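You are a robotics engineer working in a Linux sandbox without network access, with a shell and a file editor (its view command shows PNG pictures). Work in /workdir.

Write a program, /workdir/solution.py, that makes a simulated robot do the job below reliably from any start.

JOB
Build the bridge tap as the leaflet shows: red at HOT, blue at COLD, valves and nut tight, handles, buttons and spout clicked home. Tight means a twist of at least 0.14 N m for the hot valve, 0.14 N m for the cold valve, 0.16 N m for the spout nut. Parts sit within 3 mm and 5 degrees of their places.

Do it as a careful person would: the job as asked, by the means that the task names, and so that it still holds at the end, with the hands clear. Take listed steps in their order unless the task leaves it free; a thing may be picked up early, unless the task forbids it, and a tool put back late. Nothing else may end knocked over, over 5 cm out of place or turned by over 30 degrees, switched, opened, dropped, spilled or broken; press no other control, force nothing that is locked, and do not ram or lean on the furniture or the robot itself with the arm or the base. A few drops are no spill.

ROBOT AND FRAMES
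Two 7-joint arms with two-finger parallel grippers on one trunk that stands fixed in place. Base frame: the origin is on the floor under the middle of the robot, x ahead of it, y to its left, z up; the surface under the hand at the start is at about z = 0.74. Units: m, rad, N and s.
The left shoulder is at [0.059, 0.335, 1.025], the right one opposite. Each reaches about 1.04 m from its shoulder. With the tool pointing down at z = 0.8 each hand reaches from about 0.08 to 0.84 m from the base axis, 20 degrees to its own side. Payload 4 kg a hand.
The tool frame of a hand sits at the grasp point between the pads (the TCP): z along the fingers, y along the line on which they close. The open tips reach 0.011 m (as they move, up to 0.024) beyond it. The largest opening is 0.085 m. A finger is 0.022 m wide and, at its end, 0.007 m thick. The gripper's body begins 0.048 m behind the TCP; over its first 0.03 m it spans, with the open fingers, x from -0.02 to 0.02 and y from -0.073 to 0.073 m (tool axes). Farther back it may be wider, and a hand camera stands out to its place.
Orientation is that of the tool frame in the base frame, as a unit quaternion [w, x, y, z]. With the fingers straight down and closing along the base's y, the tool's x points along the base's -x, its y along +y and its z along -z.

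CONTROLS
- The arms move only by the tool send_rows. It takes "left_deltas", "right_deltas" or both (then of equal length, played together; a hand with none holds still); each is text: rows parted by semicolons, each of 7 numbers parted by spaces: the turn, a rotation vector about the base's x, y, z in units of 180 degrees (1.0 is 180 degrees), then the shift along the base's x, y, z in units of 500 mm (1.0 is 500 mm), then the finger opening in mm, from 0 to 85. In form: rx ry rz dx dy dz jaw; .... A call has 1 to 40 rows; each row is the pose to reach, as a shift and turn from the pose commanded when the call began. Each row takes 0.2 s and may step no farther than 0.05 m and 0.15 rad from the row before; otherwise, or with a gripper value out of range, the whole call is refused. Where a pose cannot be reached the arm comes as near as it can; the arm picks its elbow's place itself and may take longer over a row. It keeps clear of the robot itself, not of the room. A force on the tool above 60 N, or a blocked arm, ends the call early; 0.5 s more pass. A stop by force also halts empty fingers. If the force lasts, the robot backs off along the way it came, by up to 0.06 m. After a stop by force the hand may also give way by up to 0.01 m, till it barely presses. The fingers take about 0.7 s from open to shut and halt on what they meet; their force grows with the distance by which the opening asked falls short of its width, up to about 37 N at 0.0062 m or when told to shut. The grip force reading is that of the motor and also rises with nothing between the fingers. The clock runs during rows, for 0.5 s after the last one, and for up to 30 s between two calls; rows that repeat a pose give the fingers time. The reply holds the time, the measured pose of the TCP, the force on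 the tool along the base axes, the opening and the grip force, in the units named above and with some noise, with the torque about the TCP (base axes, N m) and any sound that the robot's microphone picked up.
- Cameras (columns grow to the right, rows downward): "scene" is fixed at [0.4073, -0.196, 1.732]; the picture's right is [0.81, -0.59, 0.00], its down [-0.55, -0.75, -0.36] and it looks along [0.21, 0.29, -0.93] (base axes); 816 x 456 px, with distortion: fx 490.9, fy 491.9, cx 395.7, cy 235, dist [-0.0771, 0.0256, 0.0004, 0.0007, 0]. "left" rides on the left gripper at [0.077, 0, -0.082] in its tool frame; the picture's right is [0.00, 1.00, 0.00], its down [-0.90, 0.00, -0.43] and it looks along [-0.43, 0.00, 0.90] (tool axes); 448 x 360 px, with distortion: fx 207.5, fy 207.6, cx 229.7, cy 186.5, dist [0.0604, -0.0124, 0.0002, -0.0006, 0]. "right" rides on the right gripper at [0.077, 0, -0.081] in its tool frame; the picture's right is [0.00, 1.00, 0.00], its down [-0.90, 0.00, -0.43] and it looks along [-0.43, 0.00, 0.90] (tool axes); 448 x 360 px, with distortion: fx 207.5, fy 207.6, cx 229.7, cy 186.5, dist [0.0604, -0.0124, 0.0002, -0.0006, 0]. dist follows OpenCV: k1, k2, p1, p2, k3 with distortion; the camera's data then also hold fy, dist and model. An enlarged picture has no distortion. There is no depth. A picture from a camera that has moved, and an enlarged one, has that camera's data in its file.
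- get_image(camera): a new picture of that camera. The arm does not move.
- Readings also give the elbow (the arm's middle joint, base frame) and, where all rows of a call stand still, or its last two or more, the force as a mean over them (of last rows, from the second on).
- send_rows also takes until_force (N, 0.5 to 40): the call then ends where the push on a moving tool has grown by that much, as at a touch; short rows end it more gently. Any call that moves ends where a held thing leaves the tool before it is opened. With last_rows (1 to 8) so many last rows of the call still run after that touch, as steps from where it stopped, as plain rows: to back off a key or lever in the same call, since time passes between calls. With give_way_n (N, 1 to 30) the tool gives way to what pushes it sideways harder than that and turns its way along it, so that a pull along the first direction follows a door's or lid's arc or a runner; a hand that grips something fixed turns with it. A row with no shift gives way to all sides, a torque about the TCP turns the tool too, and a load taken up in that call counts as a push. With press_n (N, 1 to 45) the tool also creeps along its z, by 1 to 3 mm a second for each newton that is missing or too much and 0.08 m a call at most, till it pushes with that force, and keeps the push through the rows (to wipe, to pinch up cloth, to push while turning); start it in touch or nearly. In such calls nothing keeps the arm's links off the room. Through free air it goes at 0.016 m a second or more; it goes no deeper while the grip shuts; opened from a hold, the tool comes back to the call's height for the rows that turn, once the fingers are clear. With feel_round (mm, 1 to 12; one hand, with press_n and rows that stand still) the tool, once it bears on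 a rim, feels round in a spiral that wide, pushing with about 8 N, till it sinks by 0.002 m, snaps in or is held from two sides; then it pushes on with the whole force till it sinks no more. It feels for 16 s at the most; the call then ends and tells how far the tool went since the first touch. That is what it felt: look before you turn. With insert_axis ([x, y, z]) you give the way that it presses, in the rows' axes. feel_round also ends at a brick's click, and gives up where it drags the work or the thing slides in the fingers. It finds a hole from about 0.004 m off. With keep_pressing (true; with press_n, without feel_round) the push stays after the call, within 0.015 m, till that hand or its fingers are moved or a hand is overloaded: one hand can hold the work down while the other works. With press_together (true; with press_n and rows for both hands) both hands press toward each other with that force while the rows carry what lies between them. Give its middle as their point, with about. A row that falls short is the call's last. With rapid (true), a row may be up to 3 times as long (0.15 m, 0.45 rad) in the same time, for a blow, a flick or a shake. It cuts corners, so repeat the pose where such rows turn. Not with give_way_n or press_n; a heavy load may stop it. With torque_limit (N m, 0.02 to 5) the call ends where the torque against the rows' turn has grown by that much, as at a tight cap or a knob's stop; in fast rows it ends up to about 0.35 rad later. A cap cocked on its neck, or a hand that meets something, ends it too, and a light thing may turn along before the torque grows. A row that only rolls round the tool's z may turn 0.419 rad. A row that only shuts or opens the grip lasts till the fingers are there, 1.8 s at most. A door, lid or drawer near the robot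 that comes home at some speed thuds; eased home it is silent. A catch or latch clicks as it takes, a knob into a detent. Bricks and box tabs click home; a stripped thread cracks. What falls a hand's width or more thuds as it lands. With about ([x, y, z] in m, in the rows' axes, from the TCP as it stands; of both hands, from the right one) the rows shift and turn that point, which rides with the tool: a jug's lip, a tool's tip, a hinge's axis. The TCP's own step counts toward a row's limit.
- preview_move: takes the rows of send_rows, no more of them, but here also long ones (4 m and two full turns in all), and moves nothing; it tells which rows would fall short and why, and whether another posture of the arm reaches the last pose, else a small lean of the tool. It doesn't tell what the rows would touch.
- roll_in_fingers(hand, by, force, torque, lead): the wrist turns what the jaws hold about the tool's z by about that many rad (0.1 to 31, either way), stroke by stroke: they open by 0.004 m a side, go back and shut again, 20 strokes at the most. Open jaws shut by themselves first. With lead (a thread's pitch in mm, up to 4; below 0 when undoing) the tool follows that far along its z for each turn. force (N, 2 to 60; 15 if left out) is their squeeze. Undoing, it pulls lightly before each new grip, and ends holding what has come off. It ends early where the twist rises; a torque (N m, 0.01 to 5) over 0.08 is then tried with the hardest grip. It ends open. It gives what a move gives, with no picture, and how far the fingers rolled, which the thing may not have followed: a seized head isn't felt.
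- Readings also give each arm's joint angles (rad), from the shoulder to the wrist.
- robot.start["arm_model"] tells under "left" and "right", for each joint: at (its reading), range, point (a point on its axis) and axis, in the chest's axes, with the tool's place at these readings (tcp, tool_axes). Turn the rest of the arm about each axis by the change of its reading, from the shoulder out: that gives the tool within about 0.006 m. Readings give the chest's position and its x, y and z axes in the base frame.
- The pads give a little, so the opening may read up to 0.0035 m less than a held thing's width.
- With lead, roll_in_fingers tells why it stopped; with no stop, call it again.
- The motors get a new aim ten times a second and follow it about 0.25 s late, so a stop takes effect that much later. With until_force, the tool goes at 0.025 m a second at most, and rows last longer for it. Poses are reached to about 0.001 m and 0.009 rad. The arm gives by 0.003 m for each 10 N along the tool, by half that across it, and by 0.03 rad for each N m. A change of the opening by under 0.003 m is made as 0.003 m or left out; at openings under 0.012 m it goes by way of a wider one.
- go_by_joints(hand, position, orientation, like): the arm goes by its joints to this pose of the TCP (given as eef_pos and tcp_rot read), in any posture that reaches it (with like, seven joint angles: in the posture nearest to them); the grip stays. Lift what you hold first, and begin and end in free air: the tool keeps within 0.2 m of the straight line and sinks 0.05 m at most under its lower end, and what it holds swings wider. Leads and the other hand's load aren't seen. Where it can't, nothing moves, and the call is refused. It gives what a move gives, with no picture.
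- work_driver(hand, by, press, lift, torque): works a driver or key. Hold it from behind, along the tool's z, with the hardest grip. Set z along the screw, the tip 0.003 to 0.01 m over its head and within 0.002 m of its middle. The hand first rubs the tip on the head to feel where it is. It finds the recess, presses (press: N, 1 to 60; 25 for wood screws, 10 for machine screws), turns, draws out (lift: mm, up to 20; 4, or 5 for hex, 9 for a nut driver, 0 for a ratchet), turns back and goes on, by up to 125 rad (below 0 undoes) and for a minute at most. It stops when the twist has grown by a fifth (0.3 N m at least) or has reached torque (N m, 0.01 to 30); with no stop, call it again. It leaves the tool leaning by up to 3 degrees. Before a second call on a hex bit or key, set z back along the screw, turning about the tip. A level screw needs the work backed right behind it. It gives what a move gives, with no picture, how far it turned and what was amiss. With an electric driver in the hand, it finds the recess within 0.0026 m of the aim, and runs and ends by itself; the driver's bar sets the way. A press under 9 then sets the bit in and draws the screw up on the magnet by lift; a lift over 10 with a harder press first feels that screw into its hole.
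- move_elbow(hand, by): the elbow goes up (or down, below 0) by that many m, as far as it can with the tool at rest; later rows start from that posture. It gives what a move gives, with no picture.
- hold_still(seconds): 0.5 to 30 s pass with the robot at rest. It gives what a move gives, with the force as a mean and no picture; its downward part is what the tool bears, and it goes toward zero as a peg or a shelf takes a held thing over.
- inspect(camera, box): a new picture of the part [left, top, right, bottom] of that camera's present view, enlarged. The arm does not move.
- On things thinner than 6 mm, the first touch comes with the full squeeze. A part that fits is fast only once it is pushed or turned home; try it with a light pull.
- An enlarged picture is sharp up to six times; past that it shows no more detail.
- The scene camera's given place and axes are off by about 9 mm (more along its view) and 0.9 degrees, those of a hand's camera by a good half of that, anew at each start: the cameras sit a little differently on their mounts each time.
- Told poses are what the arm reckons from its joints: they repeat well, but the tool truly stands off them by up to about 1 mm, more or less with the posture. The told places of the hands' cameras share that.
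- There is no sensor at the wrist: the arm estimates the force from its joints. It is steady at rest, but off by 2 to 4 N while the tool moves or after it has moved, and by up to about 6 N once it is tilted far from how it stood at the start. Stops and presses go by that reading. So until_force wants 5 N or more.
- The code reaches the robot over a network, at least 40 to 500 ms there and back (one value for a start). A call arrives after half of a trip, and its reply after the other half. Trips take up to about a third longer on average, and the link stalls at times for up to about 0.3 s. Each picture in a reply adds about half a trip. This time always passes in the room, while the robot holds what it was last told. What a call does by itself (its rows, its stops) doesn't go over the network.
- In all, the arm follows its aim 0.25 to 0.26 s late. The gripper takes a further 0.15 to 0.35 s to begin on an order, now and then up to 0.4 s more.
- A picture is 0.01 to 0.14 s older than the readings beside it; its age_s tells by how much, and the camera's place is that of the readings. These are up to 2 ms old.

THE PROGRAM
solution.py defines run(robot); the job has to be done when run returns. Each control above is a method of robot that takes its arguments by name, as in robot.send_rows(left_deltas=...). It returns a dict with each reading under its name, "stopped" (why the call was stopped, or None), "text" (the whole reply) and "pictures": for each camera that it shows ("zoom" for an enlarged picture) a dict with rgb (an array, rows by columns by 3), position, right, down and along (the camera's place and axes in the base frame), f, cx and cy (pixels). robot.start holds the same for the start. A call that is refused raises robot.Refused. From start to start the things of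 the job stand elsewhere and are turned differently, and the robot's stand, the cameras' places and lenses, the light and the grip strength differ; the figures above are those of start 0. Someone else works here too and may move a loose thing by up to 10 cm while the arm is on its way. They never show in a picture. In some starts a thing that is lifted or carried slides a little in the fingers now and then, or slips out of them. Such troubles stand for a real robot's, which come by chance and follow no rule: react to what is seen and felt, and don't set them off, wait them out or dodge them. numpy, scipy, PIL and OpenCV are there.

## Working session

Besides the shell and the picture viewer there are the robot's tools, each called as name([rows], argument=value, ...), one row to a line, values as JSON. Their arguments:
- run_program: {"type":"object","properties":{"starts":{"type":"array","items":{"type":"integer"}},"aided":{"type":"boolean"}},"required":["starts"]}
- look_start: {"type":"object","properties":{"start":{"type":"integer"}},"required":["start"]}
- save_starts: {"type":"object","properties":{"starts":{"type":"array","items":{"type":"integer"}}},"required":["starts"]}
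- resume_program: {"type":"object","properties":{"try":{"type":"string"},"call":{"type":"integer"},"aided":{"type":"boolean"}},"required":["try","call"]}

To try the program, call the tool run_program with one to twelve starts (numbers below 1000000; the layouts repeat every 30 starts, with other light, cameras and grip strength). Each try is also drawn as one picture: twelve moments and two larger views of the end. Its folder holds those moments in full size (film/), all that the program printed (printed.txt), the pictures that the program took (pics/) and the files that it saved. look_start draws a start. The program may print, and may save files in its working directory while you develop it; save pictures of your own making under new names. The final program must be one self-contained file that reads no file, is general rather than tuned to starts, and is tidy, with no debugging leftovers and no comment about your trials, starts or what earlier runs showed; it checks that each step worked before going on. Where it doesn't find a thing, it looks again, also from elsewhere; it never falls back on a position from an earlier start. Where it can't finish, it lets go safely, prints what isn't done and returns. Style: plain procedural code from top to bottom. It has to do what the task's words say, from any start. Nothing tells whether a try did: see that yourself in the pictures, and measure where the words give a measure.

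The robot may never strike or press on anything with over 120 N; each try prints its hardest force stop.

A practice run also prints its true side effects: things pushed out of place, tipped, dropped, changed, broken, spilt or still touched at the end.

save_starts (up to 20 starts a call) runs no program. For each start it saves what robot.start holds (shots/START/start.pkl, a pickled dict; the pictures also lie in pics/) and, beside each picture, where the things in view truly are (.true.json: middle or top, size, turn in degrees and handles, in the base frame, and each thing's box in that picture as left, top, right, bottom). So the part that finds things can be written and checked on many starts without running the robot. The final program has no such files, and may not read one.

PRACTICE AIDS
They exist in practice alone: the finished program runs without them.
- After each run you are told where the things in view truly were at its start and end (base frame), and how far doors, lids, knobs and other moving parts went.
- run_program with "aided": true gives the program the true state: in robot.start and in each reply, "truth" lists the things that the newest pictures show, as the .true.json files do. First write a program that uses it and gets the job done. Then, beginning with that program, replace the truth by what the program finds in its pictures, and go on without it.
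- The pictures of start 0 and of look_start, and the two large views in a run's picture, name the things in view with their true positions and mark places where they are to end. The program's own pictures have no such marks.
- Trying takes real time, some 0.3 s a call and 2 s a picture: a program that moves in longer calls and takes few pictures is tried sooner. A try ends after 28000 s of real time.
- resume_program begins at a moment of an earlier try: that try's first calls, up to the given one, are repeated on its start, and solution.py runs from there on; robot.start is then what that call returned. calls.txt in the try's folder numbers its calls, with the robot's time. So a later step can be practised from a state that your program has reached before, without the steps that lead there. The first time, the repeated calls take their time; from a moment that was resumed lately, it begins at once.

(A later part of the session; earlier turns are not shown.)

```bash
cd /workdir; wc -l dev/p*.py dev/hooks.py dev/dv.py; ls runs
```

```text
  156 dev/p0_head.py
  237 dev/p1_vision.py
  213 dev/p2_motion.py
   77 dev/p3_tap.py
  187 dev/p4_plan.py
  201 dev/p5_survey.py
  166 dev/p6_steps.py
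   91 dev/p7_fast.py
   55 dev/p8_run.py
  107 dev/hooks.py
   30 dev/dv.py
 1520 total
002_start1
004_start2
005_start5
006_start5
007_start5
008_start5
009_start5
010_start5
011_start5
012_start12
012_start2
012_start21
013_start3
013_start4
014_start6
014_start7
015_start6
016_start6
017_start10
017_start5
017_start8
017_start9
```

```bash
cd /workdir; cat dev/p0_head.py dev/p1_vision.py
```

```text
"""Build the bridge tap as its leaflet shows."""

import itertools

import cv2
import numpy as np
from scipy.optimize import least_squares
from scipy.spatial.transform import Rotation

MM = 0.001
UP = np.array([0.0, 0.0, 1.0])
GRAIN = 0.25 * MM
SIGHT_STEPS = np.geomspace(0.9 * MM, 110 * MM, 28)


# ---------------------------------------------------------------- poses

def first(items):
    return items[0]


def unit(v):
    return v / np.maximum(np.linalg.norm(v, axis=-1, keepdims=True), 1e-12)


def turn(vector):
    return Rotation.from_rotvec(vector).as_matrix()


def rotation_vector(matrix):
    return Rotation.from_matrix(matrix).as_rotvec()


def orthonormal(matrix):
    u, _, v = np.linalg.svd(matrix)
    return u @ v


def frame(position=(0, 0, 0), axes=np.eye(3)):
    pose = np.eye(4)
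    pose[:3, :3], pose[:3, 3] = axes, position
    return pose


def place(pose, points):
    return np.asarray(points) @ pose[:3, :3].T + pose[:3, 3]


def local(pose, points):
    return (np.asarray(points) - pose[:3, 3]) @ pose[:3, :3]


def shifted(pose, shift):
    return frame(pose[:3, 3] + shift, pose[:3, :3])


def turned(pose, vector, about):
    rotation = turn(vector)
    return frame(about + rotation @ (pose[:3, 3] - about), rotation @ pose[:3, :3])


def swing(a, b):
    """The smallest turn that takes direction a to direction b."""
    cross = np.cross(a, b)
    return unit(cross) * np.arctan2(np.linalg.norm(cross), np.dot(a, b))


def bearing(v):
    return float(np.arctan2(v[1], v[0]))


def wrap(angle, period=2 * np.pi):
    return (angle + period / 2) % period - period / 2


# ---------------------------------------------------------------- the parts' shapes

def lathe(section, at=(0, 0, 0), axis=UP, rims=True, walls=True):
    """A solid of revolution from its section [(radius, height), ...] in mm, listed anticlockwise."""
    section = np.array(section, float) * MM
    mask = np.zeros(np.ceil(section.max(0) / GRAIN).astype(int)[::-1] + 4, np.uint8)
    cv2.fillPoly(mask, [np.round(section / GRAIN + [0, 1]).astype(np.int32)], 1)
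    mask = cv2.erode(mask, np.ones((3, 3), np.uint8)) > 0
    return {"frame": frame(np.array(at) * MM, turn(swing(UP, unit(np.array(axis, float))))), "mask": mask,
            "rims": [p for p in section if p[0] > 0 and rims], "section": section,
            "walls": [(p, q) for p, q in zip(section, section[1:]) if q[1] > p[1] and p[0] > 0 and walls]}


def rod(radius, start, end, **kind):
    length = np.linalg.norm(np.subtract(end, start))
    return lathe([(0, 0), (radius, 0), (radius, length), (0, length)], start, np.subtract(end, start), **kind)


def moved(shape, pose):
    return [dict(solid, frame=pose @ solid["frame"]) for solid in shape]


def middle_of(shape):
    """The point of a shape that its best edges lie around: the top of its first solid."""
    return place(shape[0]["frame"], [0, 0, shape[0]["section"][:, 1].max()])


def fingertip(opening):
    """How far the fingertips reach beyond the TCP."""
    return float(np.interp(opening, [0, 0.012, 0.023, 0.042, 0.06, 0.085], [0.0233, 0.0242, 0.0241, 0.0224, 0.019, 0.011]))


def finger_boxes(opening):
    """The pads and links of both fingers as boxes in the tool's axes."""
    inner, tip = opening / 2, fingertip(opening)
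    boxes = [np.array([[-0.0115, inner, tip - 0.04], [0.0115, inner + 0.008, tip]]),
             np.array([[-0.009, inner + 0.007, tip - 0.04], [0.009, inner + 0.016, tip - 0.008]]),
             np.array([[-0.02, inner + 0.002, tip - 0.075], [0.02, inner + 0.03, tip - 0.037]])]
    return boxes + [np.sort(box * [1, -1, 1], axis=0) for box in boxes]


def circle(radius, height, count):
    angles = np.linspace(0, 2 * np.pi, count, endpoint=False)
    return np.c_[radius * np.cos(angles), radius * np.sin(angles), np.full(count, height)]


def skin(shape, spacing=6 * MM):
    """Points spread over a shape's surface."""
    return np.vstack([place(solid["frame"], circle(r, h, int(1 + 2 * np.pi * r / spacing)))
                      for solid in shape for p, q in zip(solid["section"], np.roll(solid["section"], -1, 0))
                      for r, h in np.linspace(p, q, int(1 + np.linalg.norm(q - p) / spacing), endpoint=False)])


ARCH = [(55 - 55 * np.cos(a), 0, 89 + 55 * np.sin(a)) for a in np.linspace(0, np.pi, 13)]
SPOKE = [(0, 0), (3.4, 0), (5.4, 4), (3.9, 18), (0, 18)]
# The first two solids of each shape are round about its upright axis, and show even when it is in its holder.
SHAPES = {
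    "valve": [lathe([(0, 34.8), (10.4, 34.8), (10.4, 38), (0, 38)]),
              lathe([(0, 38), (4, 38), (4, 59), (3, 60), (0, 60)]),
              rod(8.7, (0, 0, 0), (0, 0, 20)),
              rod(13, (0, 0, 20), (0, 0, 34.8), rims=False, walls=False)],
    "shroud": [lathe([(4.5, 0), (20.5, 0), (20.5, 18.8), (15, 24), (4.5, 24)])],
    "ring": [lathe([(16.4, 0), (21, 0), (21, 8), (16.4, 8), (15.3, 6.9), (15.3, 1.1)])],
    "nut": [lathe([(16.3, 0), (20.5, 0), (20.5, 16), (10.95, 16), (9.45, 14.5), (9.45, 12.2), (16.3, 12.2)])],
    "handle": [lathe([(5.35, 18.2), (12, 18.2), (12, 26), (6.35, 26), (5.35, 25)]),
               lathe([(4.3, 0), (12, 0), (12, 18.2), (4.3, 18.2)])]
              + [lathe(SPOKE, (29 * x, 29 * y, 11.7), (-x, -y, 0)) for x, y in ((1, 0), (0, 1), (-1, 0), (0, -1))],
    "button": [lathe([(0, 0), (4.8, 0), (4.8, 6), (11, 6), (11, 14), (9, 16), (0, 16)])],
    "spout": [lathe([(0, 30), (12.5, 30), (12.5, 33.6), (9, 35.2), (0, 35.2)]),
              rod(9, (0, 0, 35.2), ARCH[0], rims=False),
              rod(8.3, (0, 0, 0), (0, 0, 30)),
              rod(10.6, (110, 0, 70), (110, 0, 89))]
             + [rod(9, a, b, rims=False) for a, b in zip(ARCH, ARCH[1:])],
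    "column": [lathe([(9.6, 37), (21, 37), (21, 62), (11.7, 62), (9.6, 60.8)])],
    "boss": [lathe([(8.7, 66), (15, 66), (15, 83), (10.4, 83), (8.7, 82)]),
             rod(21, (0, 0, 60), (0, 0, 66))],
}
SKINS = {kind: skin(shape) for kind, shape in SHAPES.items()}
CENTRES = {kind: (points.min(0) + points.max(0)) / 2 for kind, points in SKINS.items()}
SIZES = {kind: np.linalg.norm(points - CENTRES[kind], axis=1).max() for kind, points in SKINS.items()}

# ---------------------------------------------------------------- seeing

LEVEL = [0.01, 0.01, 1e-5, 1e-5, 1e-5, 0.1]
FREE = [0.005, 0.005, 0.005, 0.05, 0.05, 0.1]
LOOSE = [0.01, 0.01, 0.01, 0.2, 0.2, 0.2]
GOOD_FIT = 0.5


def camera_pose(picture):
    return frame(picture["position"], orthonormal(np.array([picture[k] for k in ("right", "down", "along")], float).T))


def make_view(picture, told, mount, fingers):
    """An enlarged picture with its camera's told pose, the mount's error, and the tool's pose and opening."""
    rgb = cv2.GaussianBlur(picture["rgb"].astype(np.float32), (0, 0), 0.8)
    view = {"told": told, "f": picture["f"], "middle": np.array([picture["cx"], picture["cy"]]),
            "rgb": rgb, "image": np.sqrt(rgb + 8), "fingers": fingers}
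    remount(view, mount)
    return view


def shrunk(view, scale):
    """A coarser copy of a view."""
    image = cv2.resize(view["image"], None, fx=scale, fy=scale, interpolation=cv2.INTER_AREA)
    return {"camera": view["camera"], "f": view["f"] * scale, "middle": (view["middle"] + 0.5) * scale - 0.5,
            "image": image, "fingers": view["fingers"]}


def remount(view, mount):
    view["camera"] = view["told"] @ frame(mount[:3], turn(mount[3:]))


def project(view, points):
    q = local(view["camera"], points)
    return q[..., :2] / np.maximum(q[..., 2:], 1e-3) * view["f"] + view["middle"]


def on_plane(view, pixel, z):
    ray = view["camera"][:3, :3] @ np.append((np.asarray(pixel) - view["middle"]) / view["f"], 1)
    return view["camera"][:3, 3] + ray * (z - view["camera"][2, 3]) / min(ray[2], -0.05)


def in_picture(view, uv, margin=3):
    rows, columns = view["image"].shape[:2]
    return np.all((uv > margin) & (uv < [columns - 1 - margin, rows - 1 - margin]), axis=-1)


def sample(image, uv):
    uv = uv.astype(np.float32)
    return cv2.remap(image, uv[..., 0], uv[..., 1], cv2.INTER_LINEAR, borderMode=cv2.BORDER_REPLICATE)


def redness(view, points):
    """The usual colour at some points: above zero where they are red, below it where they are blue."""
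    rgb = sample(view["rgb"], project(view, points)[None])[0]
    return float(np.median((rgb[:, 0] - rgb[:, 2]) / (rgb.sum(1) + 1)))


def edge_maps(view):
    """For each of twelve directions, how well an edge runs across it near each pixel."""
    if "edges" not in view:
        gx = cv2.Sobel(view["image"], cv2.CV_32F, 1, 0, scale=1 / 8)
        gy = cv2.Sobel(view["image"], cv2.CV_32F, 0, 1, scale=1 / 8)
        a, b, power = (gx * gx - gy * gy).sum(-1), 2 * (gx * gy).sum(-1), (gx * gx + gy * gy).sum(-1)
        strength = power / (power + 0.02)
        maps = []
        for angle in np.arange(12) * np.pi / 12:
            match = np.clip((a * np.cos(2 * angle) + b * np.sin(2 * angle)) / (power + 1e-6), 0, 1)
            maps.append(cv2.GaussianBlur((strength * match ** 3).astype(np.float32), (0, 0), 0.8))
        view["edges"] = np.array(maps) - 0.5 * np.mean(maps, axis=0)
    return view["edges"]


def solid_lines(solid, eye, spacing):
    """Points and tangents along the rims and limbs of one solid, seen from eye in its own axes."""
    points, tangents = [], []
    for r, h in solid["rims"]:
        points.append(circle(r, h, max(12, int(2 * np.pi * r / spacing))))
        tangents.append(points[-1][:, [1, 0, 2]] * [-1 / r, 1 / r, 0])
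    for (r0, h0), (r1, h1) in solid["walls"]:
        cosine = (r0 + (r1 - r0) * (eye[2] - h0) / (h1 - h0)) / max(np.hypot(eye[0], eye[1]), 1e-6)
        if abs(cosine) < 1:
            for a in np.arctan2(eye[1], eye[0]) + np.array([1, -1]) * np.arccos(cosine):
                ends = np.array([[r * np.cos(a), r * np.sin(a), h] for r, h in ((r0, h0), (r1, h1))])
                n = max(1, int(0.7 * (h1 - h0) / spacing))
                points.append(ends[0] + ((np.arange(n) + 0.5) / n)[:, None] * (ends[1] - ends[0]))
                tangents.append(np.tile(unit(ends[1] - ends[0]), (n, 1)))
    return points, tangents


def within(solid, points):
    q = local(solid["frame"], points)
    r = (np.hypot(q[..., 0], q[..., 1]) / GRAIN).astype(int)
    h = np.floor(q[..., 2] / GRAIN).astype(int) + 1
    rows, columns = solid["mask"].shape
    return solid["mask"][np.clip(h, 0, rows - 1), np.minimum(r, columns - 1)]


def outline(view, shape, pose, others=(), pixels=4):
    """The visible edge points of a shape and their tangents, in the shape's own axes."""
    eye = local(pose, view["camera"][:3, 3])
    spacing = pixels * np.linalg.norm(eye) / view["f"]
    points, tangents = [], []
    for solid in shape:
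        for p, t in zip(*solid_lines(solid, local(solid["frame"], eye), spacing)):
            points.append(place(solid["frame"], p))
            tangents.append(t @ solid["frame"][:3, :3].T)
    points, tangents = np.vstack(points), np.vstack(tangents)
    rays = points[:, None] + unit(eye - points)[:, None] * SIGHT_STEPS[:, None]
    hidden = behind_fingers(view, place(pose, points))
    for other, other_pose in [(shape, pose), *others]:
        seen_from_other = local(other_pose, place(pose, rays))
        for solid in other:
            hidden |= within(solid, seen_from_other).any(1)
    return points[~hidden], tangents[~hidden]


def behind_fingers(view, points):
    tool_pose, opening = view["fingers"]
    eye, q = local(tool_pose, view["camera"][:3, 3]), local(tool_pose, points)
    hidden = np.zeros(len(q), bool)
    for low, high in finger_boxes(opening):
        a, b = (low - eye) / (q - eye + 1e-9), (high - eye) / (q - eye + 1e-9)
        enter = np.minimum(a, b).max(1)
        hidden |= (enter < np.maximum(a, b).min(1)) & (enter < 1)
    return hidden


def image_normals(view, pose, points, tangents):
    uv = project(view, place(pose, points))
    along = unit(project(view, place(pose, points + 1e-4 * tangents)) - uv)
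    return uv, along, along[:, ::-1] * [1, -1]


def shifted_mean(maps, channels, uv, reach):
    """The mean of the maps over the pixels uv, for every shift of up to reach pixels."""
    size = 2 * reach + 1
    total = np.zeros((size, size), np.float32)
    rows, columns = maps[0].shape
    for k, (u, v) in zip(channels, np.round(uv).astype(int) - reach):
        u0, v0, u1, v1 = max(u, 0), max(v, 0), min(u + size, columns), min(v + size, rows)
        if u1 > u0 and v1 > v0:
            total[v0 - v:v1 - v, u0 - u:u1 - u] += maps[k][v0:v1, u0:u1]
    return total / max(len(uv), 40)


def search(view, shape, pose, reach, others=(), level=True):
    """The best score and pose among the shifts of a pose by up to reach pixels."""
    uv, _, across = image_normals(view, pose, *outline(view, shape, pose, others))
    channels = np.round(np.arctan2(across[:, 1], across[:, 0]) * 12 / np.pi).astype(int) % 12
    score = shifted_mean(edge_maps(view), channels, uv, reach)
    v, u = np.unravel_index(score.argmax(), score.shape)
    middle = place(pose, middle_of(shape))
    pixel = project(view, middle) + [u - reach, v - reach]
    if level:
        moved = on_plane(view, pixel, middle[2])
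    else:
        depth = local(view["camera"], middle)[2]
        moved = place(view["camera"], np.append((pixel - view["middle"]) / view["f"], 1) * depth)
    return float(score[v, u]), shifted(pose, moved - middle)


def best_of(view, shape, poses, reach, **options):
    """The best score and pose among the shifts of several poses by up to reach metres."""
    depth = local(view["camera"], place(poses[0], middle_of(shape)))[2]
    pixels = min(int(2 + reach * view["f"] / max(depth, 0.05)), 200)
    return max((search(view, shape, pose, pixels, **options) for pose in poses), key=first)


def scan(view, shape, rests, cell=90):
    """For each cell of a view, the best score and pose of a shape that lies there in one of the rest poses."""
    rows, columns = view["image"].shape[:2]
    found = []
    for pixel in np.mgrid[cell // 2:columns:cell, cell // 2:rows:cell].reshape(2, -1).T:
        middles = [place(rest, middle_of(shape)) for rest in rests]
        poses = [shifted(rest, on_plane(view, pixel, middle[2]) - middle) for rest, middle in zip(rests, middles)]
        found.append(max((search(view, shape, pose, cell // 2) for pose in poses), key=first))
    return sorted(found, key=first, reverse=True)


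def nearest_edges(view, uv, along, across, reach):
    """For each pixel, the offset along its normal to the likeliest edge, and whether there is one."""
    s = np.arange(-reach - 1, reach + 1.01, 0.5)
    line = uv[:, None] + s[:, None] * across[:, None]
    profile = sum(sample(view["image"], line + k * along[:, None]) for k in (-1.5, 0, 1.5)) / 3
    slope = np.linalg.norm(profile[:, 2:] - profile[:, :-2], axis=-1)
    before, at, after, s = slope[:, :-2], slope[:, 1:-1], slope[:, 2:], s[2:-2]
    merit = (at >= after) * (at > before) * np.minimum(at, 0.6) * np.exp(-0.5 * (s / (0.6 * reach)) ** 2)
    pick = np.arange(len(uv)), merit.argmax(1)
    a, b, c = before[pick], at[pick], after[pick]
    return s[pick[1]] + 0.25 * (a - c) / np.minimum(a - 2 * b + c, -1e-6), (merit[pick] > 0) & (b > 0.12)


def edge_equations(view, shape, pose, others, reach):
    """How the edges near an outline ask its pose to change; also the share of it that lies on them, and where."""
    points, tangents = outline(view, shape, pose, others)
    uv, along, across = image_normals(view, pose, points, tangents)
    seen = in_picture(view, uv)
    if seen.sum() < 40:
        return np.zeros((6, 6)), np.zeros(6), 0.0, None
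    points, uv, along, across = points[seen], uv[seen], along[seen], across[seen]
    offset, found = nearest_edges(view, uv, along, across, reach)
    world = place(pose, points)
    slope = np.stack([((project(view, world + 1e-5 * d) - uv) * across).sum(1) / 1e-5 for d in np.eye(3)], 1)
    jacobian = np.c_[slope, np.cross(world - place(pose, middle_of(shape)), slope)]
    weighted = jacobian.T * found / (1 + (offset / (0.3 * reach)) ** 2) * 40 / len(uv)
    good = found & (np.abs(offset) < 0.9)
    match = view, points[good], (uv + offset[:, None] * across)[good], across[good]
    return weighted @ jacobian, weighted @ offset, float(good.mean()), match


def fit(views, shape, pose, spread, others=(), prior=None):
    """Refine a pose on the edges in some views; spread says how far it may shift and turn from the prior.

    Gives the share of the outline that lies on edges, the pose, and the edges matched in each view.
    """
    prior = pose if prior is None else prior
    centre, stiffness = middle_of(shape), np.diag(np.power(spread, -2.0))
    for reach in (6, 4, 3, 2, 2):
        left, right, shares, matches = zip(*(edge_equations(view, shape, pose, others, reach) for view in views))
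        middle = place(pose, centre)
        drift = np.r_[place(prior, centre) - middle, rotation_vector(prior[:3, :3] @ pose[:3, :3].T)]
        step = np.linalg.solve(stiffness + sum(left), stiffness @ drift + sum(right))
        pose = shifted(turned(pose, step[3:], middle), step[:3])
    return float(np.mean(shares)), pose, list(matches)


def measure(view, shape, poses, reach, others=()):
    """The quality and pose of a thing that lies about as in one of the poses, as high and as tilted unless plainly not."""
    pose = best_of(view, shape, poses, reach, others=others)[1]
    level, free = fit([view], shape, pose, LEVEL, others), fit([view], shape, pose, FREE, others)
    return free[:2] if free[0] > level[0] + 0.12 else level[:2]


def spun(pose, angles):
    """A pose, turned about its own axis by each of the angles."""
    return [pose @ frame(axes=turn(angle * UP)) for angle in angles]
```

```bash
cd /workdir; cat dev/p2_motion.py dev/p3_tap.py dev/p4_plan.py
```

```text
# ---------------------------------------------------------------- moving and looking

HANDS = ("left", "right")
UPPER_ARM, FOREARM, WRIST = 0.42, 0.314, 0.3095
FULL_STRETCH = 0.722
GIVE = 0.7 * MM
EASY_POSTURE = [-0.3, 0.5, -0.6, 1.4, 0.3, 1.4, -0.3]
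STILL = np.zeros(3)
STATE = {}


def act(control, **arguments):
    reply = getattr(STATE["robot"], control)(**arguments)
    STATE["readings"].update(reply)
    STATE["clicked"] |= any(sound in str(reply.get("heard")) for sound in ("snap", "click"))
    return reply


def reading(hand, name):
    return np.array(STATE["readings"][f"{hand}_{name}"])


def tool_pose(hand):
    return frame(reading(hand, "eef_pos"), Rotation.from_quat(np.roll(reading(hand, "tcp_rot"), -1)).as_matrix())


def describe_hand(start, hand):
    """What the program keeps about an arm: its shoulder, its camera, and the pose and opening last asked of it."""
    model, picture = start["arm_model"][hand], start["pictures"][hand]
    chest = frame(start["chest position"], np.array(start["chest axes"]).T)
    tool = frame(start[hand + "_eef_pos"], orthonormal(chest[:3, :3] @ np.array(model["tool_axes"]).T))
    return {"shoulder": place(chest, model["point"][1]), "told mount": np.linalg.inv(tool) @ camera_pose(picture),
            "mount": np.zeros(6), "lens": picture, "aim": tool, "opening": 0.085}


def pointing(azimuth, lean=0.0):
    """Tool axes: fingers down, camera toward the azimuth, tips leaning that way about the closing line."""
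    return turn([0, 0, azimuth]) @ turn([0, -lean, 0]) @ np.diag([1.0, -1.0, -1.0])


def heading(pose):
    return bearing(pose[:3, 1]) + np.pi / 2


def outward(hand, point):
    return bearing(point - STATE[hand]["shoulder"])


def twist(hand, pose):
    """How far the wrist is turned from the middle of its range."""
    return wrap(heading(pose) - outward(hand, pose[:3, 3]))


def backed(pose, distance):
    return shifted(pose, -distance * pose[:3, 2])


def stretch(hand, pose):
    return np.linalg.norm(place(pose, [0, 0, -WRIST]) - STATE[hand]["shoulder"])


def wrist_bend(hand, pose):
    """The angle between the tool and the forearm, with the elbow up."""
    arm, span = place(pose, [0, 0, -WRIST]) - STATE[hand]["shoulder"], stretch(hand, pose)
    droop = np.arccos(np.clip((span ** 2 + FOREARM ** 2 - UPPER_ARM ** 2) / (2 * span * FOREARM), -1, 1))
    return np.arccos(np.clip(turn(droop * unit(np.cross(UP, arm))) @ unit(arm) @ pose[:3, 2], -1, 1))


def within_reach(hand, pose):
    """The pose, drawn toward the shoulder as far as the arm's length asks."""
    arm = place(pose, [0, 0, -WRIST]) - STATE[hand]["shoulder"]
    span = np.sqrt(max(FULL_STRETCH ** 2 - arm[2] ** 2, 0.01))
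    return shifted(pose, -unit(arm * [1, 1, 0]) * max(0, np.hypot(*arm[:2]) - span))


def nearest_hand(point):
    return min(HANDS, key=lambda hand: np.linalg.norm(point - STATE[hand]["shoulder"]) - 0.02 * (hand == STATE["busy"]))


def send(hand, rows, **options):
    """Send rows of (turn, shift, opening), each counted from the hand's aim, and keep track of that aim."""
    arm = STATE[hand]
    text = "; ".join(" ".join(f"{v:.6f}" for v in (*np.divide(spin, np.pi), *np.divide(shift, 0.5), opening / MM))
                     for spin, shift, opening in rows)
    reply = act("send_rows", **{hand + "_deltas": text}, **options)
    spin, shift, arm["opening"] = rows[-1]
    if "press_n" in options:
        arm["aim"] = shifted(tool_pose(hand), -GIVE * max(reading(hand, "force")[2], 0) * UP)
    elif reply["stopped"]:
        arm["aim"] = tool_pose(hand)
    else:
        arm["aim"] = frame(arm["aim"][:3, 3] + shift, turn(spin) @ arm["aim"][:3, :3])
    return reply


def nudge(hand, shift=STILL, spin=STILL, rows=1, opening=None, **options):
    opening = STATE[hand]["opening"] if opening is None else opening
    return send(hand, [(spin * k / rows, shift * k / rows, opening) for k in range(1, rows + 1)], **options)


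def route(hand, start, waypoints, step):
    """Poses a row apart through the waypoints, turning the way that keeps the wrist off its limits."""
    poses = []
    for end in waypoints:
        spin = twist(hand, end) - twist(hand, start) + wrap(outward(hand, end[:3, 3]) - outward(hand, start[:3, 3]))
        tip = rotation_vector(turn(-spin * UP) @ end[:3, :3] @ start[:3, :3].T)
        shift = end[:3, 3] - start[:3, 3]
        count = int(np.ceil(max(np.linalg.norm(shift) / step, np.linalg.norm(spin * UP + tip) / 0.14) - 1e-6))
        poses += [frame(start[:3, 3] + t * shift, turn(t * spin * UP) @ turn(t * tip) @ start[:3, :3])
                  for t in np.arange(1, count + 1) / max(count, 1)]
        start = end
    return poses + [start]


def go(hand, *waypoints, opening=None, step=0.04):
    """Move through the waypoints in free air; tells whether the arm got there without being stopped."""
    arm = STATE[hand]
    opening = arm["opening"] if opening is None else opening
    poses = route(hand, arm["aim"], waypoints, step)
    for begin in range(0, len(poses), 21):
        aim = arm["aim"]
        rows = [(rotation_vector(p[:3, :3] @ aim[:3, :3].T), p[:3, 3] - aim[:3, 3], opening) for p in poses[begin:begin + 21]]
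        if send(hand, rows)["stopped"]:
            return False
    # Each landing scatters a little about the aim, so only a large miss is taken at its word.
    shift, spin = miss(hand, arm["aim"])
    trust = 1 if np.linalg.norm(shift) > 1.8 * MM or np.linalg.norm(spin) > 0.015 else 0.35
    arm["aim"] = frame(arm["aim"][:3, 3] + trust * shift, turn(trust * spin) @ arm["aim"][:3, :3])
    return True


def miss(hand, pose):
    """The shift and turn by which the tool stands off a pose."""
    now = tool_pose(hand)
    return now[:3, 3] - pose[:3, 3], rotation_vector(now[:3, :3] @ pose[:3, :3].T)


def go_exactly(hand, *waypoints, within=MM, **options):
    """Move slowly through the waypoints, and once or twice more to the last where the tool lands off it."""
    for _ in range(3):
        if not go(hand, *waypoints, step=0.02, **options):
            return False
        waypoints = waypoints[-1:]
        error = np.linalg.norm(miss(hand, waypoints[0])[0])
        if error < within:
            break
    return error < 3 * MM


def press(hand, force, rows=5):
    """Push straight down with a force until the hand sinks no more or something clicks in."""
    for _ in range(5):
        before = reading(hand, "eef_pos")[2]
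        reply = nudge(hand, rows=rows, press_n=force, insert_axis=[0, 0, -1])
        resting = before - reading(hand, "eef_pos")[2] < 0.4 * MM or reading(hand, "force")[2] > 0.8 * force
        if resting or reply["stopped"] or STATE["clicked"]:
            return
        rows = 5


def unload(hand):
    """Take back the push that a press has left in the arm."""
    depth = miss(hand, STATE[hand]["aim"])[0][2]
    if depth > MM:
        nudge(hand, depth * UP, rows=2)


def look(hand, point, radius):
    """An enlarged view of what lies within a radius of a point."""
    lens, told_mount = STATE[hand]["lens"], STATE[hand]["told mount"]
    q = local(tool_pose(hand) @ told_mount, point)
    ray, size = q[:2] / q[2], np.array(lens["rgb"].shape[1::-1])
    middle = [lens["cx"], lens["cy"]] + lens["f"] * ray * (1 + lens["dist"][0] * min(ray @ ray, 2))
    half = size * np.clip(lens["f"] * radius / q[2] / size[1], 1 / 12, 1 / 2)
    middle = np.clip(middle, half, size - half)
    box = [int(round(v)) for v in (*(middle - half), *(middle + half))]
    picture = act("inspect", camera=hand, box=box)["pictures"]["zoom"]
    tool = frame(reading(hand, "eef_pos"), camera_pose(picture)[:3, :3] @ told_mount[:3, :3].T)
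    return make_view(picture, tool @ told_mount, STATE[hand]["mount"], (tool, float(reading(hand, "grip_width"))))


def viewpoint(hand, point, distance, aside=0.0, lean=0.0, above=0.2):
    """A tool pose from which the camera sees a point at a distance, a little above its picture's middle."""
    axes, mount = pointing(outward(hand, point) + aside, lean), STATE[hand]["told mount"]
    return within_reach(hand, frame(point - axes @ place(mount, distance * unit(np.array([0, -above, 1]))), axes))


def rest_pose(hand):
    return frame(STATE[hand]["shoulder"] * [1, 1.25, 1] + [0.42, 0, -0.02], pointing(0, 0.3))


def unwind(hand):
    """Bring an arm to its rest by its joints, in the posture that leaves them the most room."""
    pose = rest_pose(hand)
    quaternion = np.roll(Rotation.from_matrix(pose[:3, :3]).as_quat(), 1)
    try:
        act("go_by_joints", hand=hand, position=pose[:3, 3].tolist(), orientation=quaternion.tolist(), like=EASY_POSTURE)
        STATE[hand]["aim"] = tool_pose(hand)
    except STATE["robot"].Refused:
        go(hand, pose)


def park(hand):
    if np.linalg.norm(miss(hand, rest_pose(hand))[0]) > 0.03:
        travel(hand, rest_pose(hand), step=0.048)


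def use(hand):
    """Make room for one hand."""
    STATE["busy"] = hand
    park(HANDS[hand == "left"])


# ---------------------------------------------------------------- the tap's body and the cameras' mounts

# The tap's axes: the origin lies under the boss, y runs along the bridge, and x points away from the labels.
SPAN = 75 * MM
BOSS_TOP = (0, 0, 83 * MM)
PLATE_TOP = 6 * MM
TABLE = 0.74
BODY = SHAPES["boss"] + moved(SHAPES["column"], frame((0, SPAN, 0))) + moved(SHAPES["column"], frame((0, -SPAN, 0)))
BODY_SKIN = np.vstack([skin(BODY + [rod(10.5, (0, -54, 48), (0, 54, 48)), rod(21, (0, 0, 36), (0, 0, 60)),
                                    rod(26, (0, 75, 6), (0, 75, 11)), rod(26, (0, -75, 6), (0, -75, 11))]),
                       np.mgrid[-65:66:10, -120:121:10, 6:7].reshape(3, -1).T * MM])
LABEL = np.mgrid[-57:-38:3, -18:19:3, 6:7].reshape(3, -1).T * MM


def adjust(matches, mount, tap, height_spread):
    """The camera mount and body pose that best explain the edges matched in several views."""
    def body(x):
        return frame(tap[:3, 3] + x[6:9], turn(x[9] * UP) @ tap[:3, :3])

    def misfit(x):
        errors = [x[:3] / 0.007, x[3:6] / 0.008, [x[8] / height_spread]]
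        for view, points, uv, across in matches:
            remount(view, x[:6])
            errors.append(((project(view, place(body(x), points)) - uv) * across).sum(1) * 3 / np.sqrt(len(uv)))
        return np.concatenate(errors)

    x = least_squares(misfit, np.r_[mount, np.zeros(4)], x_scale=MM).x
    return x[:6], body(x)


def measure_body(hand):
    """Look at the bare body from around; gives the matched edges, the camera's mount and the body's pose."""
    tap, mount, views = STATE["tap"], STATE[hand]["mount"], []
    top = place(tap, BOSS_TOP)
    sense = np.sign(twist(hand, tool_pose(hand))) or 1
    for aside, lean, distance, above in ((1.5, 0, 0.21, 0.3), (0.7, 0.2, 0.28, 0.1), (-0.1, 0.6, 0.21, 0.1),
                                         (-1.5, 0, 0.21, 0.3), (-0.4, 0.05, 0.2, 0.2)):
        go(hand, viewpoint(hand, top, distance, sense * aside, lean, above))
        views.append(look(hand, top, 0.09))
    for reach, heights in ((0.035, np.arange(-0.024, 0.025, 0.004)), (0.004, [0]), (0.002, [0])):
        matches = []
        for view in views:
            remount(view, mount)
            pose = best_of(view, BODY, [shifted(tap, height * UP) for height in heights], reach)[1]
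            quality, _, match = fit([view], BODY, pose, FREE)
            matches += match if quality > 0.4 else []
        if len(matches) < 4:
            return None
        mount, tap = adjust(matches, mount, tap, 0.05)
    return matches, mount, tap


def calibrate():
    """Find how both hand cameras really sit, with the body as the gauge."""
    results = {}
    for hand in sorted(HANDS, key=lambda hand: hand != STATE["busy"]):
        use(hand)
        results[hand] = measure_body(hand)
        if not results[hand]:
            return False
        _, STATE[hand]["mount"], STATE["tap"] = results[hand]
    height = np.mean([tap[2, 3] for _, _, tap in results.values()])
    for hand, (matches, mount, tap) in results.items():
        STATE[hand]["mount"], STATE["tap"] = adjust(matches, mount, shifted(tap, (height - tap[2, 3]) * UP), 1e-5)
    return True


def read_labels(view, pose):
    """Turn the tap's axes to its labels and note which column is HOT; tells whether the labels show."""
    colours = {(angle, y): redness(view, place(spun(pose, [angle])[0], LABEL + [0, y, 0]))
               for angle in (0, np.pi) for y in (SPAN, -SPAN)}
    angle, y = max(colours, key=colours.get)
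    STATE["tap"] = spun(pose, [angle])[0]
    STATE["sites"] = {"red": (0, y, 0), "blue": (0, -y, 0), None: (0, 0, 0)}
    return colours[angle, y] > 0.12 and colours[angle, -y] < -0.1


# ---------------------------------------------------------------- the parts, and room for the hands

def in_metres(**sizes):
    return {name: np.multiply(size, MM) for name, size in sizes.items()}


# width: between the pads. Above a part's own foot: floor, the lowest that the fingers may go, and sunk, the
# top of its holder. Its foot above the body's: stored; entry, where it first meets the tap; rest, where it
# comes to lie; seat, where it is home.
KINDS = {
    "valve": in_metres(width=(20, 29), floor=24, sunk=20, stored=2, entry=62, rest=49, seat=42),
    "shroud": in_metres(width=(37, 43), floor=5, sunk=0, stored=0, entry=102, rest=62, seat=62),
    "ring": in_metres(width=(38, 44), floor=1.8, sunk=0, stored=0, entry=83, rest=66, seat=66),
    "nut": in_metres(width=(37, 43), floor=4, sunk=0, stored=0, entry=83, rest=79.5, seat=74),
    "handle": in_metres(width=(20, 26), floor=17.5, sunk=0, stored=0, entry=102, rest=89.5, seat=88),
    "button": in_metres(width=(18, 24), floor=7.8, sunk=6, stored=16, entry=114, rest=109.5, seat=108),
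    "spout": in_metres(width=(14, 21), floor=38, sunk=30, stored=0, entry=90, rest=62, seat=60),
}
LEAFLET = [("valve", "red"), ("valve", "blue"), ("shroud", "blue"), ("shroud", "red"), ("ring", None), ("nut", None),
           ("handle", "blue"), ("handle", "red"), ("button", "blue"), ("button", "red"), ("spout", None)]
COLOURED = ("valve", "handle", "button")
SYMMETRY = {"handle": np.pi / 2, "spout": 2 * np.pi}
# The gripper's body, its neck, its camera and the wrist, in the tool's axes.
HAND_BOXES = [np.array([[-0.02, -0.073, -0.078], [0.02, 0.073, -0.048]]),
              np.array([[-0.042, -0.045, -0.16], [0.042, 0.045, -0.078]]),
              np.array([[0.04, -0.03, -0.125], [0.105, 0.03, -0.066]]),
              np.array([[-0.055, -0.055, -0.36], [0.055, 0.055, -0.16]])]
LEANS = np.r_[0:0.3:0.06, 0.3:1.6:0.1]
HEADROOM = 0.035
AZIMUTHS = np.arange(24) * np.pi / 12


def on_tap(part, height):
    """The pose of a part at its site; the spout reaches out over the labels."""
    foot = STATE["sites"][part["side"]] + KINDS[part["kind"]][height] * UP
    return STATE["tap"] @ frame(foot, turn(np.pi * (part["kind"] == "spout") * UP))


def built_at(side):
    """The shape and pose of what stands at one of the tap's three sites so far, the topmost part first."""
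    site, shape = STATE["tap"] @ frame(STATE["sites"][side]), SHAPES["column" if side else "boss"]
    for part in STATE["parts"]:
        if part["fitted"] and part["side"] == side:
            shape = moved(SHAPES[part["kind"]], np.linalg.inv(site) @ on_tap(part, "seat")) + shape
    return shape, site


def built_tap():
    """The shape of the tap as it is so far, in its own axes, the middle site first."""
    sites = [built_at(side) for side in (None, "red", "blue")]
    return [solid for shape, site in sites for solid in moved(shape, np.linalg.inv(STATE["tap"]) @ site)]


def holder(kind, pose):
    """The wood round an upright part, where it is of a kind that is kept in a holder."""
    sunk = KINDS[kind]["sunk"] / MM
    return [([rod(24, (0, 0, -KINDS[kind]["stored"] / MM), (0, 0, sunk))], pose)] if sunk and pose[2, 2] > 0.99 else []


def obstacles(but=None):
    """Points on all that stands on the board."""
    clouds = [place(STATE["tap"], BODY_SKIN)] + STATE["fixtures"]
    for part in STATE["parts"]:
        pose = on_tap(part, "seat") if part["fitted"] else part["pose"]
        if pose is not None and part is not but:
            clouds.append(place(pose, SKINS[part["kind"]]))
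    return np.vstack(clouds)


def hand_boxes(opening):
    return np.array(finger_boxes(opening) + HAND_BOXES)


def lowest(pose, boxes):
    return (place(pose, boxes.mean(1))[:, 2] - (boxes[:, 1] - boxes[:, 0]) / 2 @ np.abs(pose[2, :3])).min()


def gap(pose, boxes, points):
    """The smallest distance between the points and boxes that ride with the tool."""
    q = local(pose, points)
    q = q[np.all((q > boxes.min((0, 1)) - 0.02) & (q < boxes.max((0, 1)) + 0.02), axis=1), None]
    return np.linalg.norm(np.maximum(np.maximum(boxes[:, 0] - q, q - boxes[:, 1]), 0), axis=-1).min(initial=0.02)


def travel(hand, pose, opening=None, step=0.04, load=None):
    """Go up, across above whatever stands on the way, and down to a pose."""
    start, points = STATE[hand]["aim"], obstacles(load)
    boxes = np.vstack([hand_boxes(width) for width in {float(reading(hand, "grip_width")), opening or 0.0}])
    if load:
        cloud = place(load["held"], SKINS[load["kind"]])
        boxes = np.vstack([boxes, [[cloud.min(0), cloud.max(0)]]])
    for height in min(start[2, 3], pose[2, 3]) + np.arange(0, 0.25, 0.012):
        ends = [within_reach(hand, shifted(p, (height - p[2, 3]) * UP)) if p[2, 3] < height else p for p in (start, pose)]
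        if all(gap(p, boxes, points) > 0.013 and lowest(p, boxes) > STATE["tap"][2, 3] + HEADROOM
               for p in ends[:1] + route(hand, ends[0], ends[1:], 0.02)):
            break
    return go(hand, *ends, pose, opening=opening, step=step)


def come_over(point, distance, **how):
    """Bring the nearer hand's camera to see a point from a distance, or from farther where the hand needs room."""
    hand, points = nearest_hand(point), obstacles()
    use(hand)
    for extra in np.arange(0, 0.15, 0.02):
        pose = viewpoint(hand, point, distance + extra, **how)
        if gap(pose, hand_boxes(0.085), points) > 0.015:
            break
    travel(hand, pose, opening=0.085)
    return hand


def open_width(kind):
    return KINDS[kind]["width"][1] + 0.012


def grip_frame(kind, azimuth, lean=0.0, slide=0.0, roll=0.0):
    """The tool's pose for holding a part, in the part's axes.

    The fingers' lowest edge is at the part's floor, but for a slide along their tips. A roll of half a turn puts
    the camera on the other side.
    """
    axes = pointing(azimuth, lean)
    ahead = np.interp(lean, [0, 0.6, np.pi / 2], [-0.011, -0.002, 0.005])
    edge = turn(azimuth * UP) @ [ahead, 0, KINDS[kind]["floor"]]
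    position = edge + (0.011 - slide) * axes[:, 0] - fingertip(KINDS[kind]["width"].mean()) * axes[:, 2]
    return frame(position, axes @ turn(roll * UP))


def standoff(kind, grip):
    """How far the tool has to back away from a grip for the fingers to be well clear of the part."""
    q = local(grip, SKINS[kind])
    return 0.042 - q[(np.abs(q[:, 0]) < 0.02) & (np.abs(q[:, 1]) < 0.04), 2].min()


def strain(hand, pose):
    """How awkward a pose is for an arm, with room to lift from it; infinite where it is out of reach."""
    turned_by, span = abs(twist(hand, pose)), stretch(hand, shifted(pose, 0.03 * UP))
    if not 0.33 < span < FULL_STRETCH or turned_by > 2.7 or wrist_bend(hand, pose) > 1.9:
        return np.inf
    return 0.1 * turned_by + (2 - 2 * abs(pose[2, 2])) * turned_by ** 2 * 0.2 + 2 * max(span - 0.68, 0) + max(turned_by - 2.1, 0)


def crowding(kind, pose, points, ground):
    """How close the open hand comes to anything at a pose; infinite where it would touch."""
    boxes = hand_boxes(open_width(kind))
    bottom = lowest(pose, boxes)
    if bottom < ground + MM or lowest(pose, boxes[2:3]) < ground + 0.008 or lowest(pose, boxes[5:]) < ground + 0.008:
        return np.inf
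    points = points[points[:, 2] > bottom]
    room = min(gap(pose, boxes[:6], points), gap(pose, boxes[6:], points) / 4)
    return np.inf if room < 1.5 * MM else 200 * max(0.005 - room, 0)


def best_delivery(hand, part, grip, points):
    """The least cost, and the turn of the part about its axis, with which the hand can set it in."""
    kind, rest = part["kind"], on_tap(part, "rest")
    spins = np.arange(0, 6, SYMMETRY[kind]) if kind in SYMMETRY else AZIMUTHS
    drop = (KINDS[kind]["entry"] - KINDS[kind]["rest"] - 0.018) * UP
    best = np.inf, 0.0
    for cost, spin in sorted((strain(hand, shifted(pose @ grip, drop)), spin) for spin, pose in zip(spins, spun(rest, spins))):
        if cost < best[0]:
            best = min(best, (cost + crowding(kind, spun(rest, [spin])[0] @ grip, points, STATE["tap"][2, 3]), spin))
    return best


def plan_grasp(part):
    """The hand and the grip that best take a part and bring it to its place, or None."""
    kind, pose, others = part["kind"], part["pose"], obstacles(part)
    own = place(pose, SKINS[kind])
    points, ground = np.vstack([others, own]), min(own[:, 2].min(), STATE["tap"][2, 3])
    options = []
    for azimuth, lean, slide, roll in itertools.product(AZIMUTHS, LEANS, (0, 0.004, 0.008), (0, np.pi)):
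        grip = grip_frame(kind, azimuth, lean, slide, roll)
        grasp = pose @ grip
        slant = 3 * max(lean, np.arccos(np.clip(-grasp[2, 2], -1, 1))) + 5 * abs(grasp[2, 1]) + 100 * slide + 0.2 * roll
        untried = all(np.abs(grasp - missed).max() > 0.3 for missed in part["missed"])
        if untried and abs(grasp[2, 1]) < 0.4 and (lean > 0.3 or slide == roll == 0):
            options += [(slant + strain(hand, grasp), hand, grip) for hand in HANDS]
    best = np.inf, None
    for cost, hand, grip in sorted(options, key=first):
        if cost < best[0]:
            cost += crowding(kind, pose @ grip, points, ground)
        if cost < best[0]:
            best = min(best, (cost + best_delivery(hand, part, grip, others)[0], (hand, grip)), key=first)
    return best[1]
```

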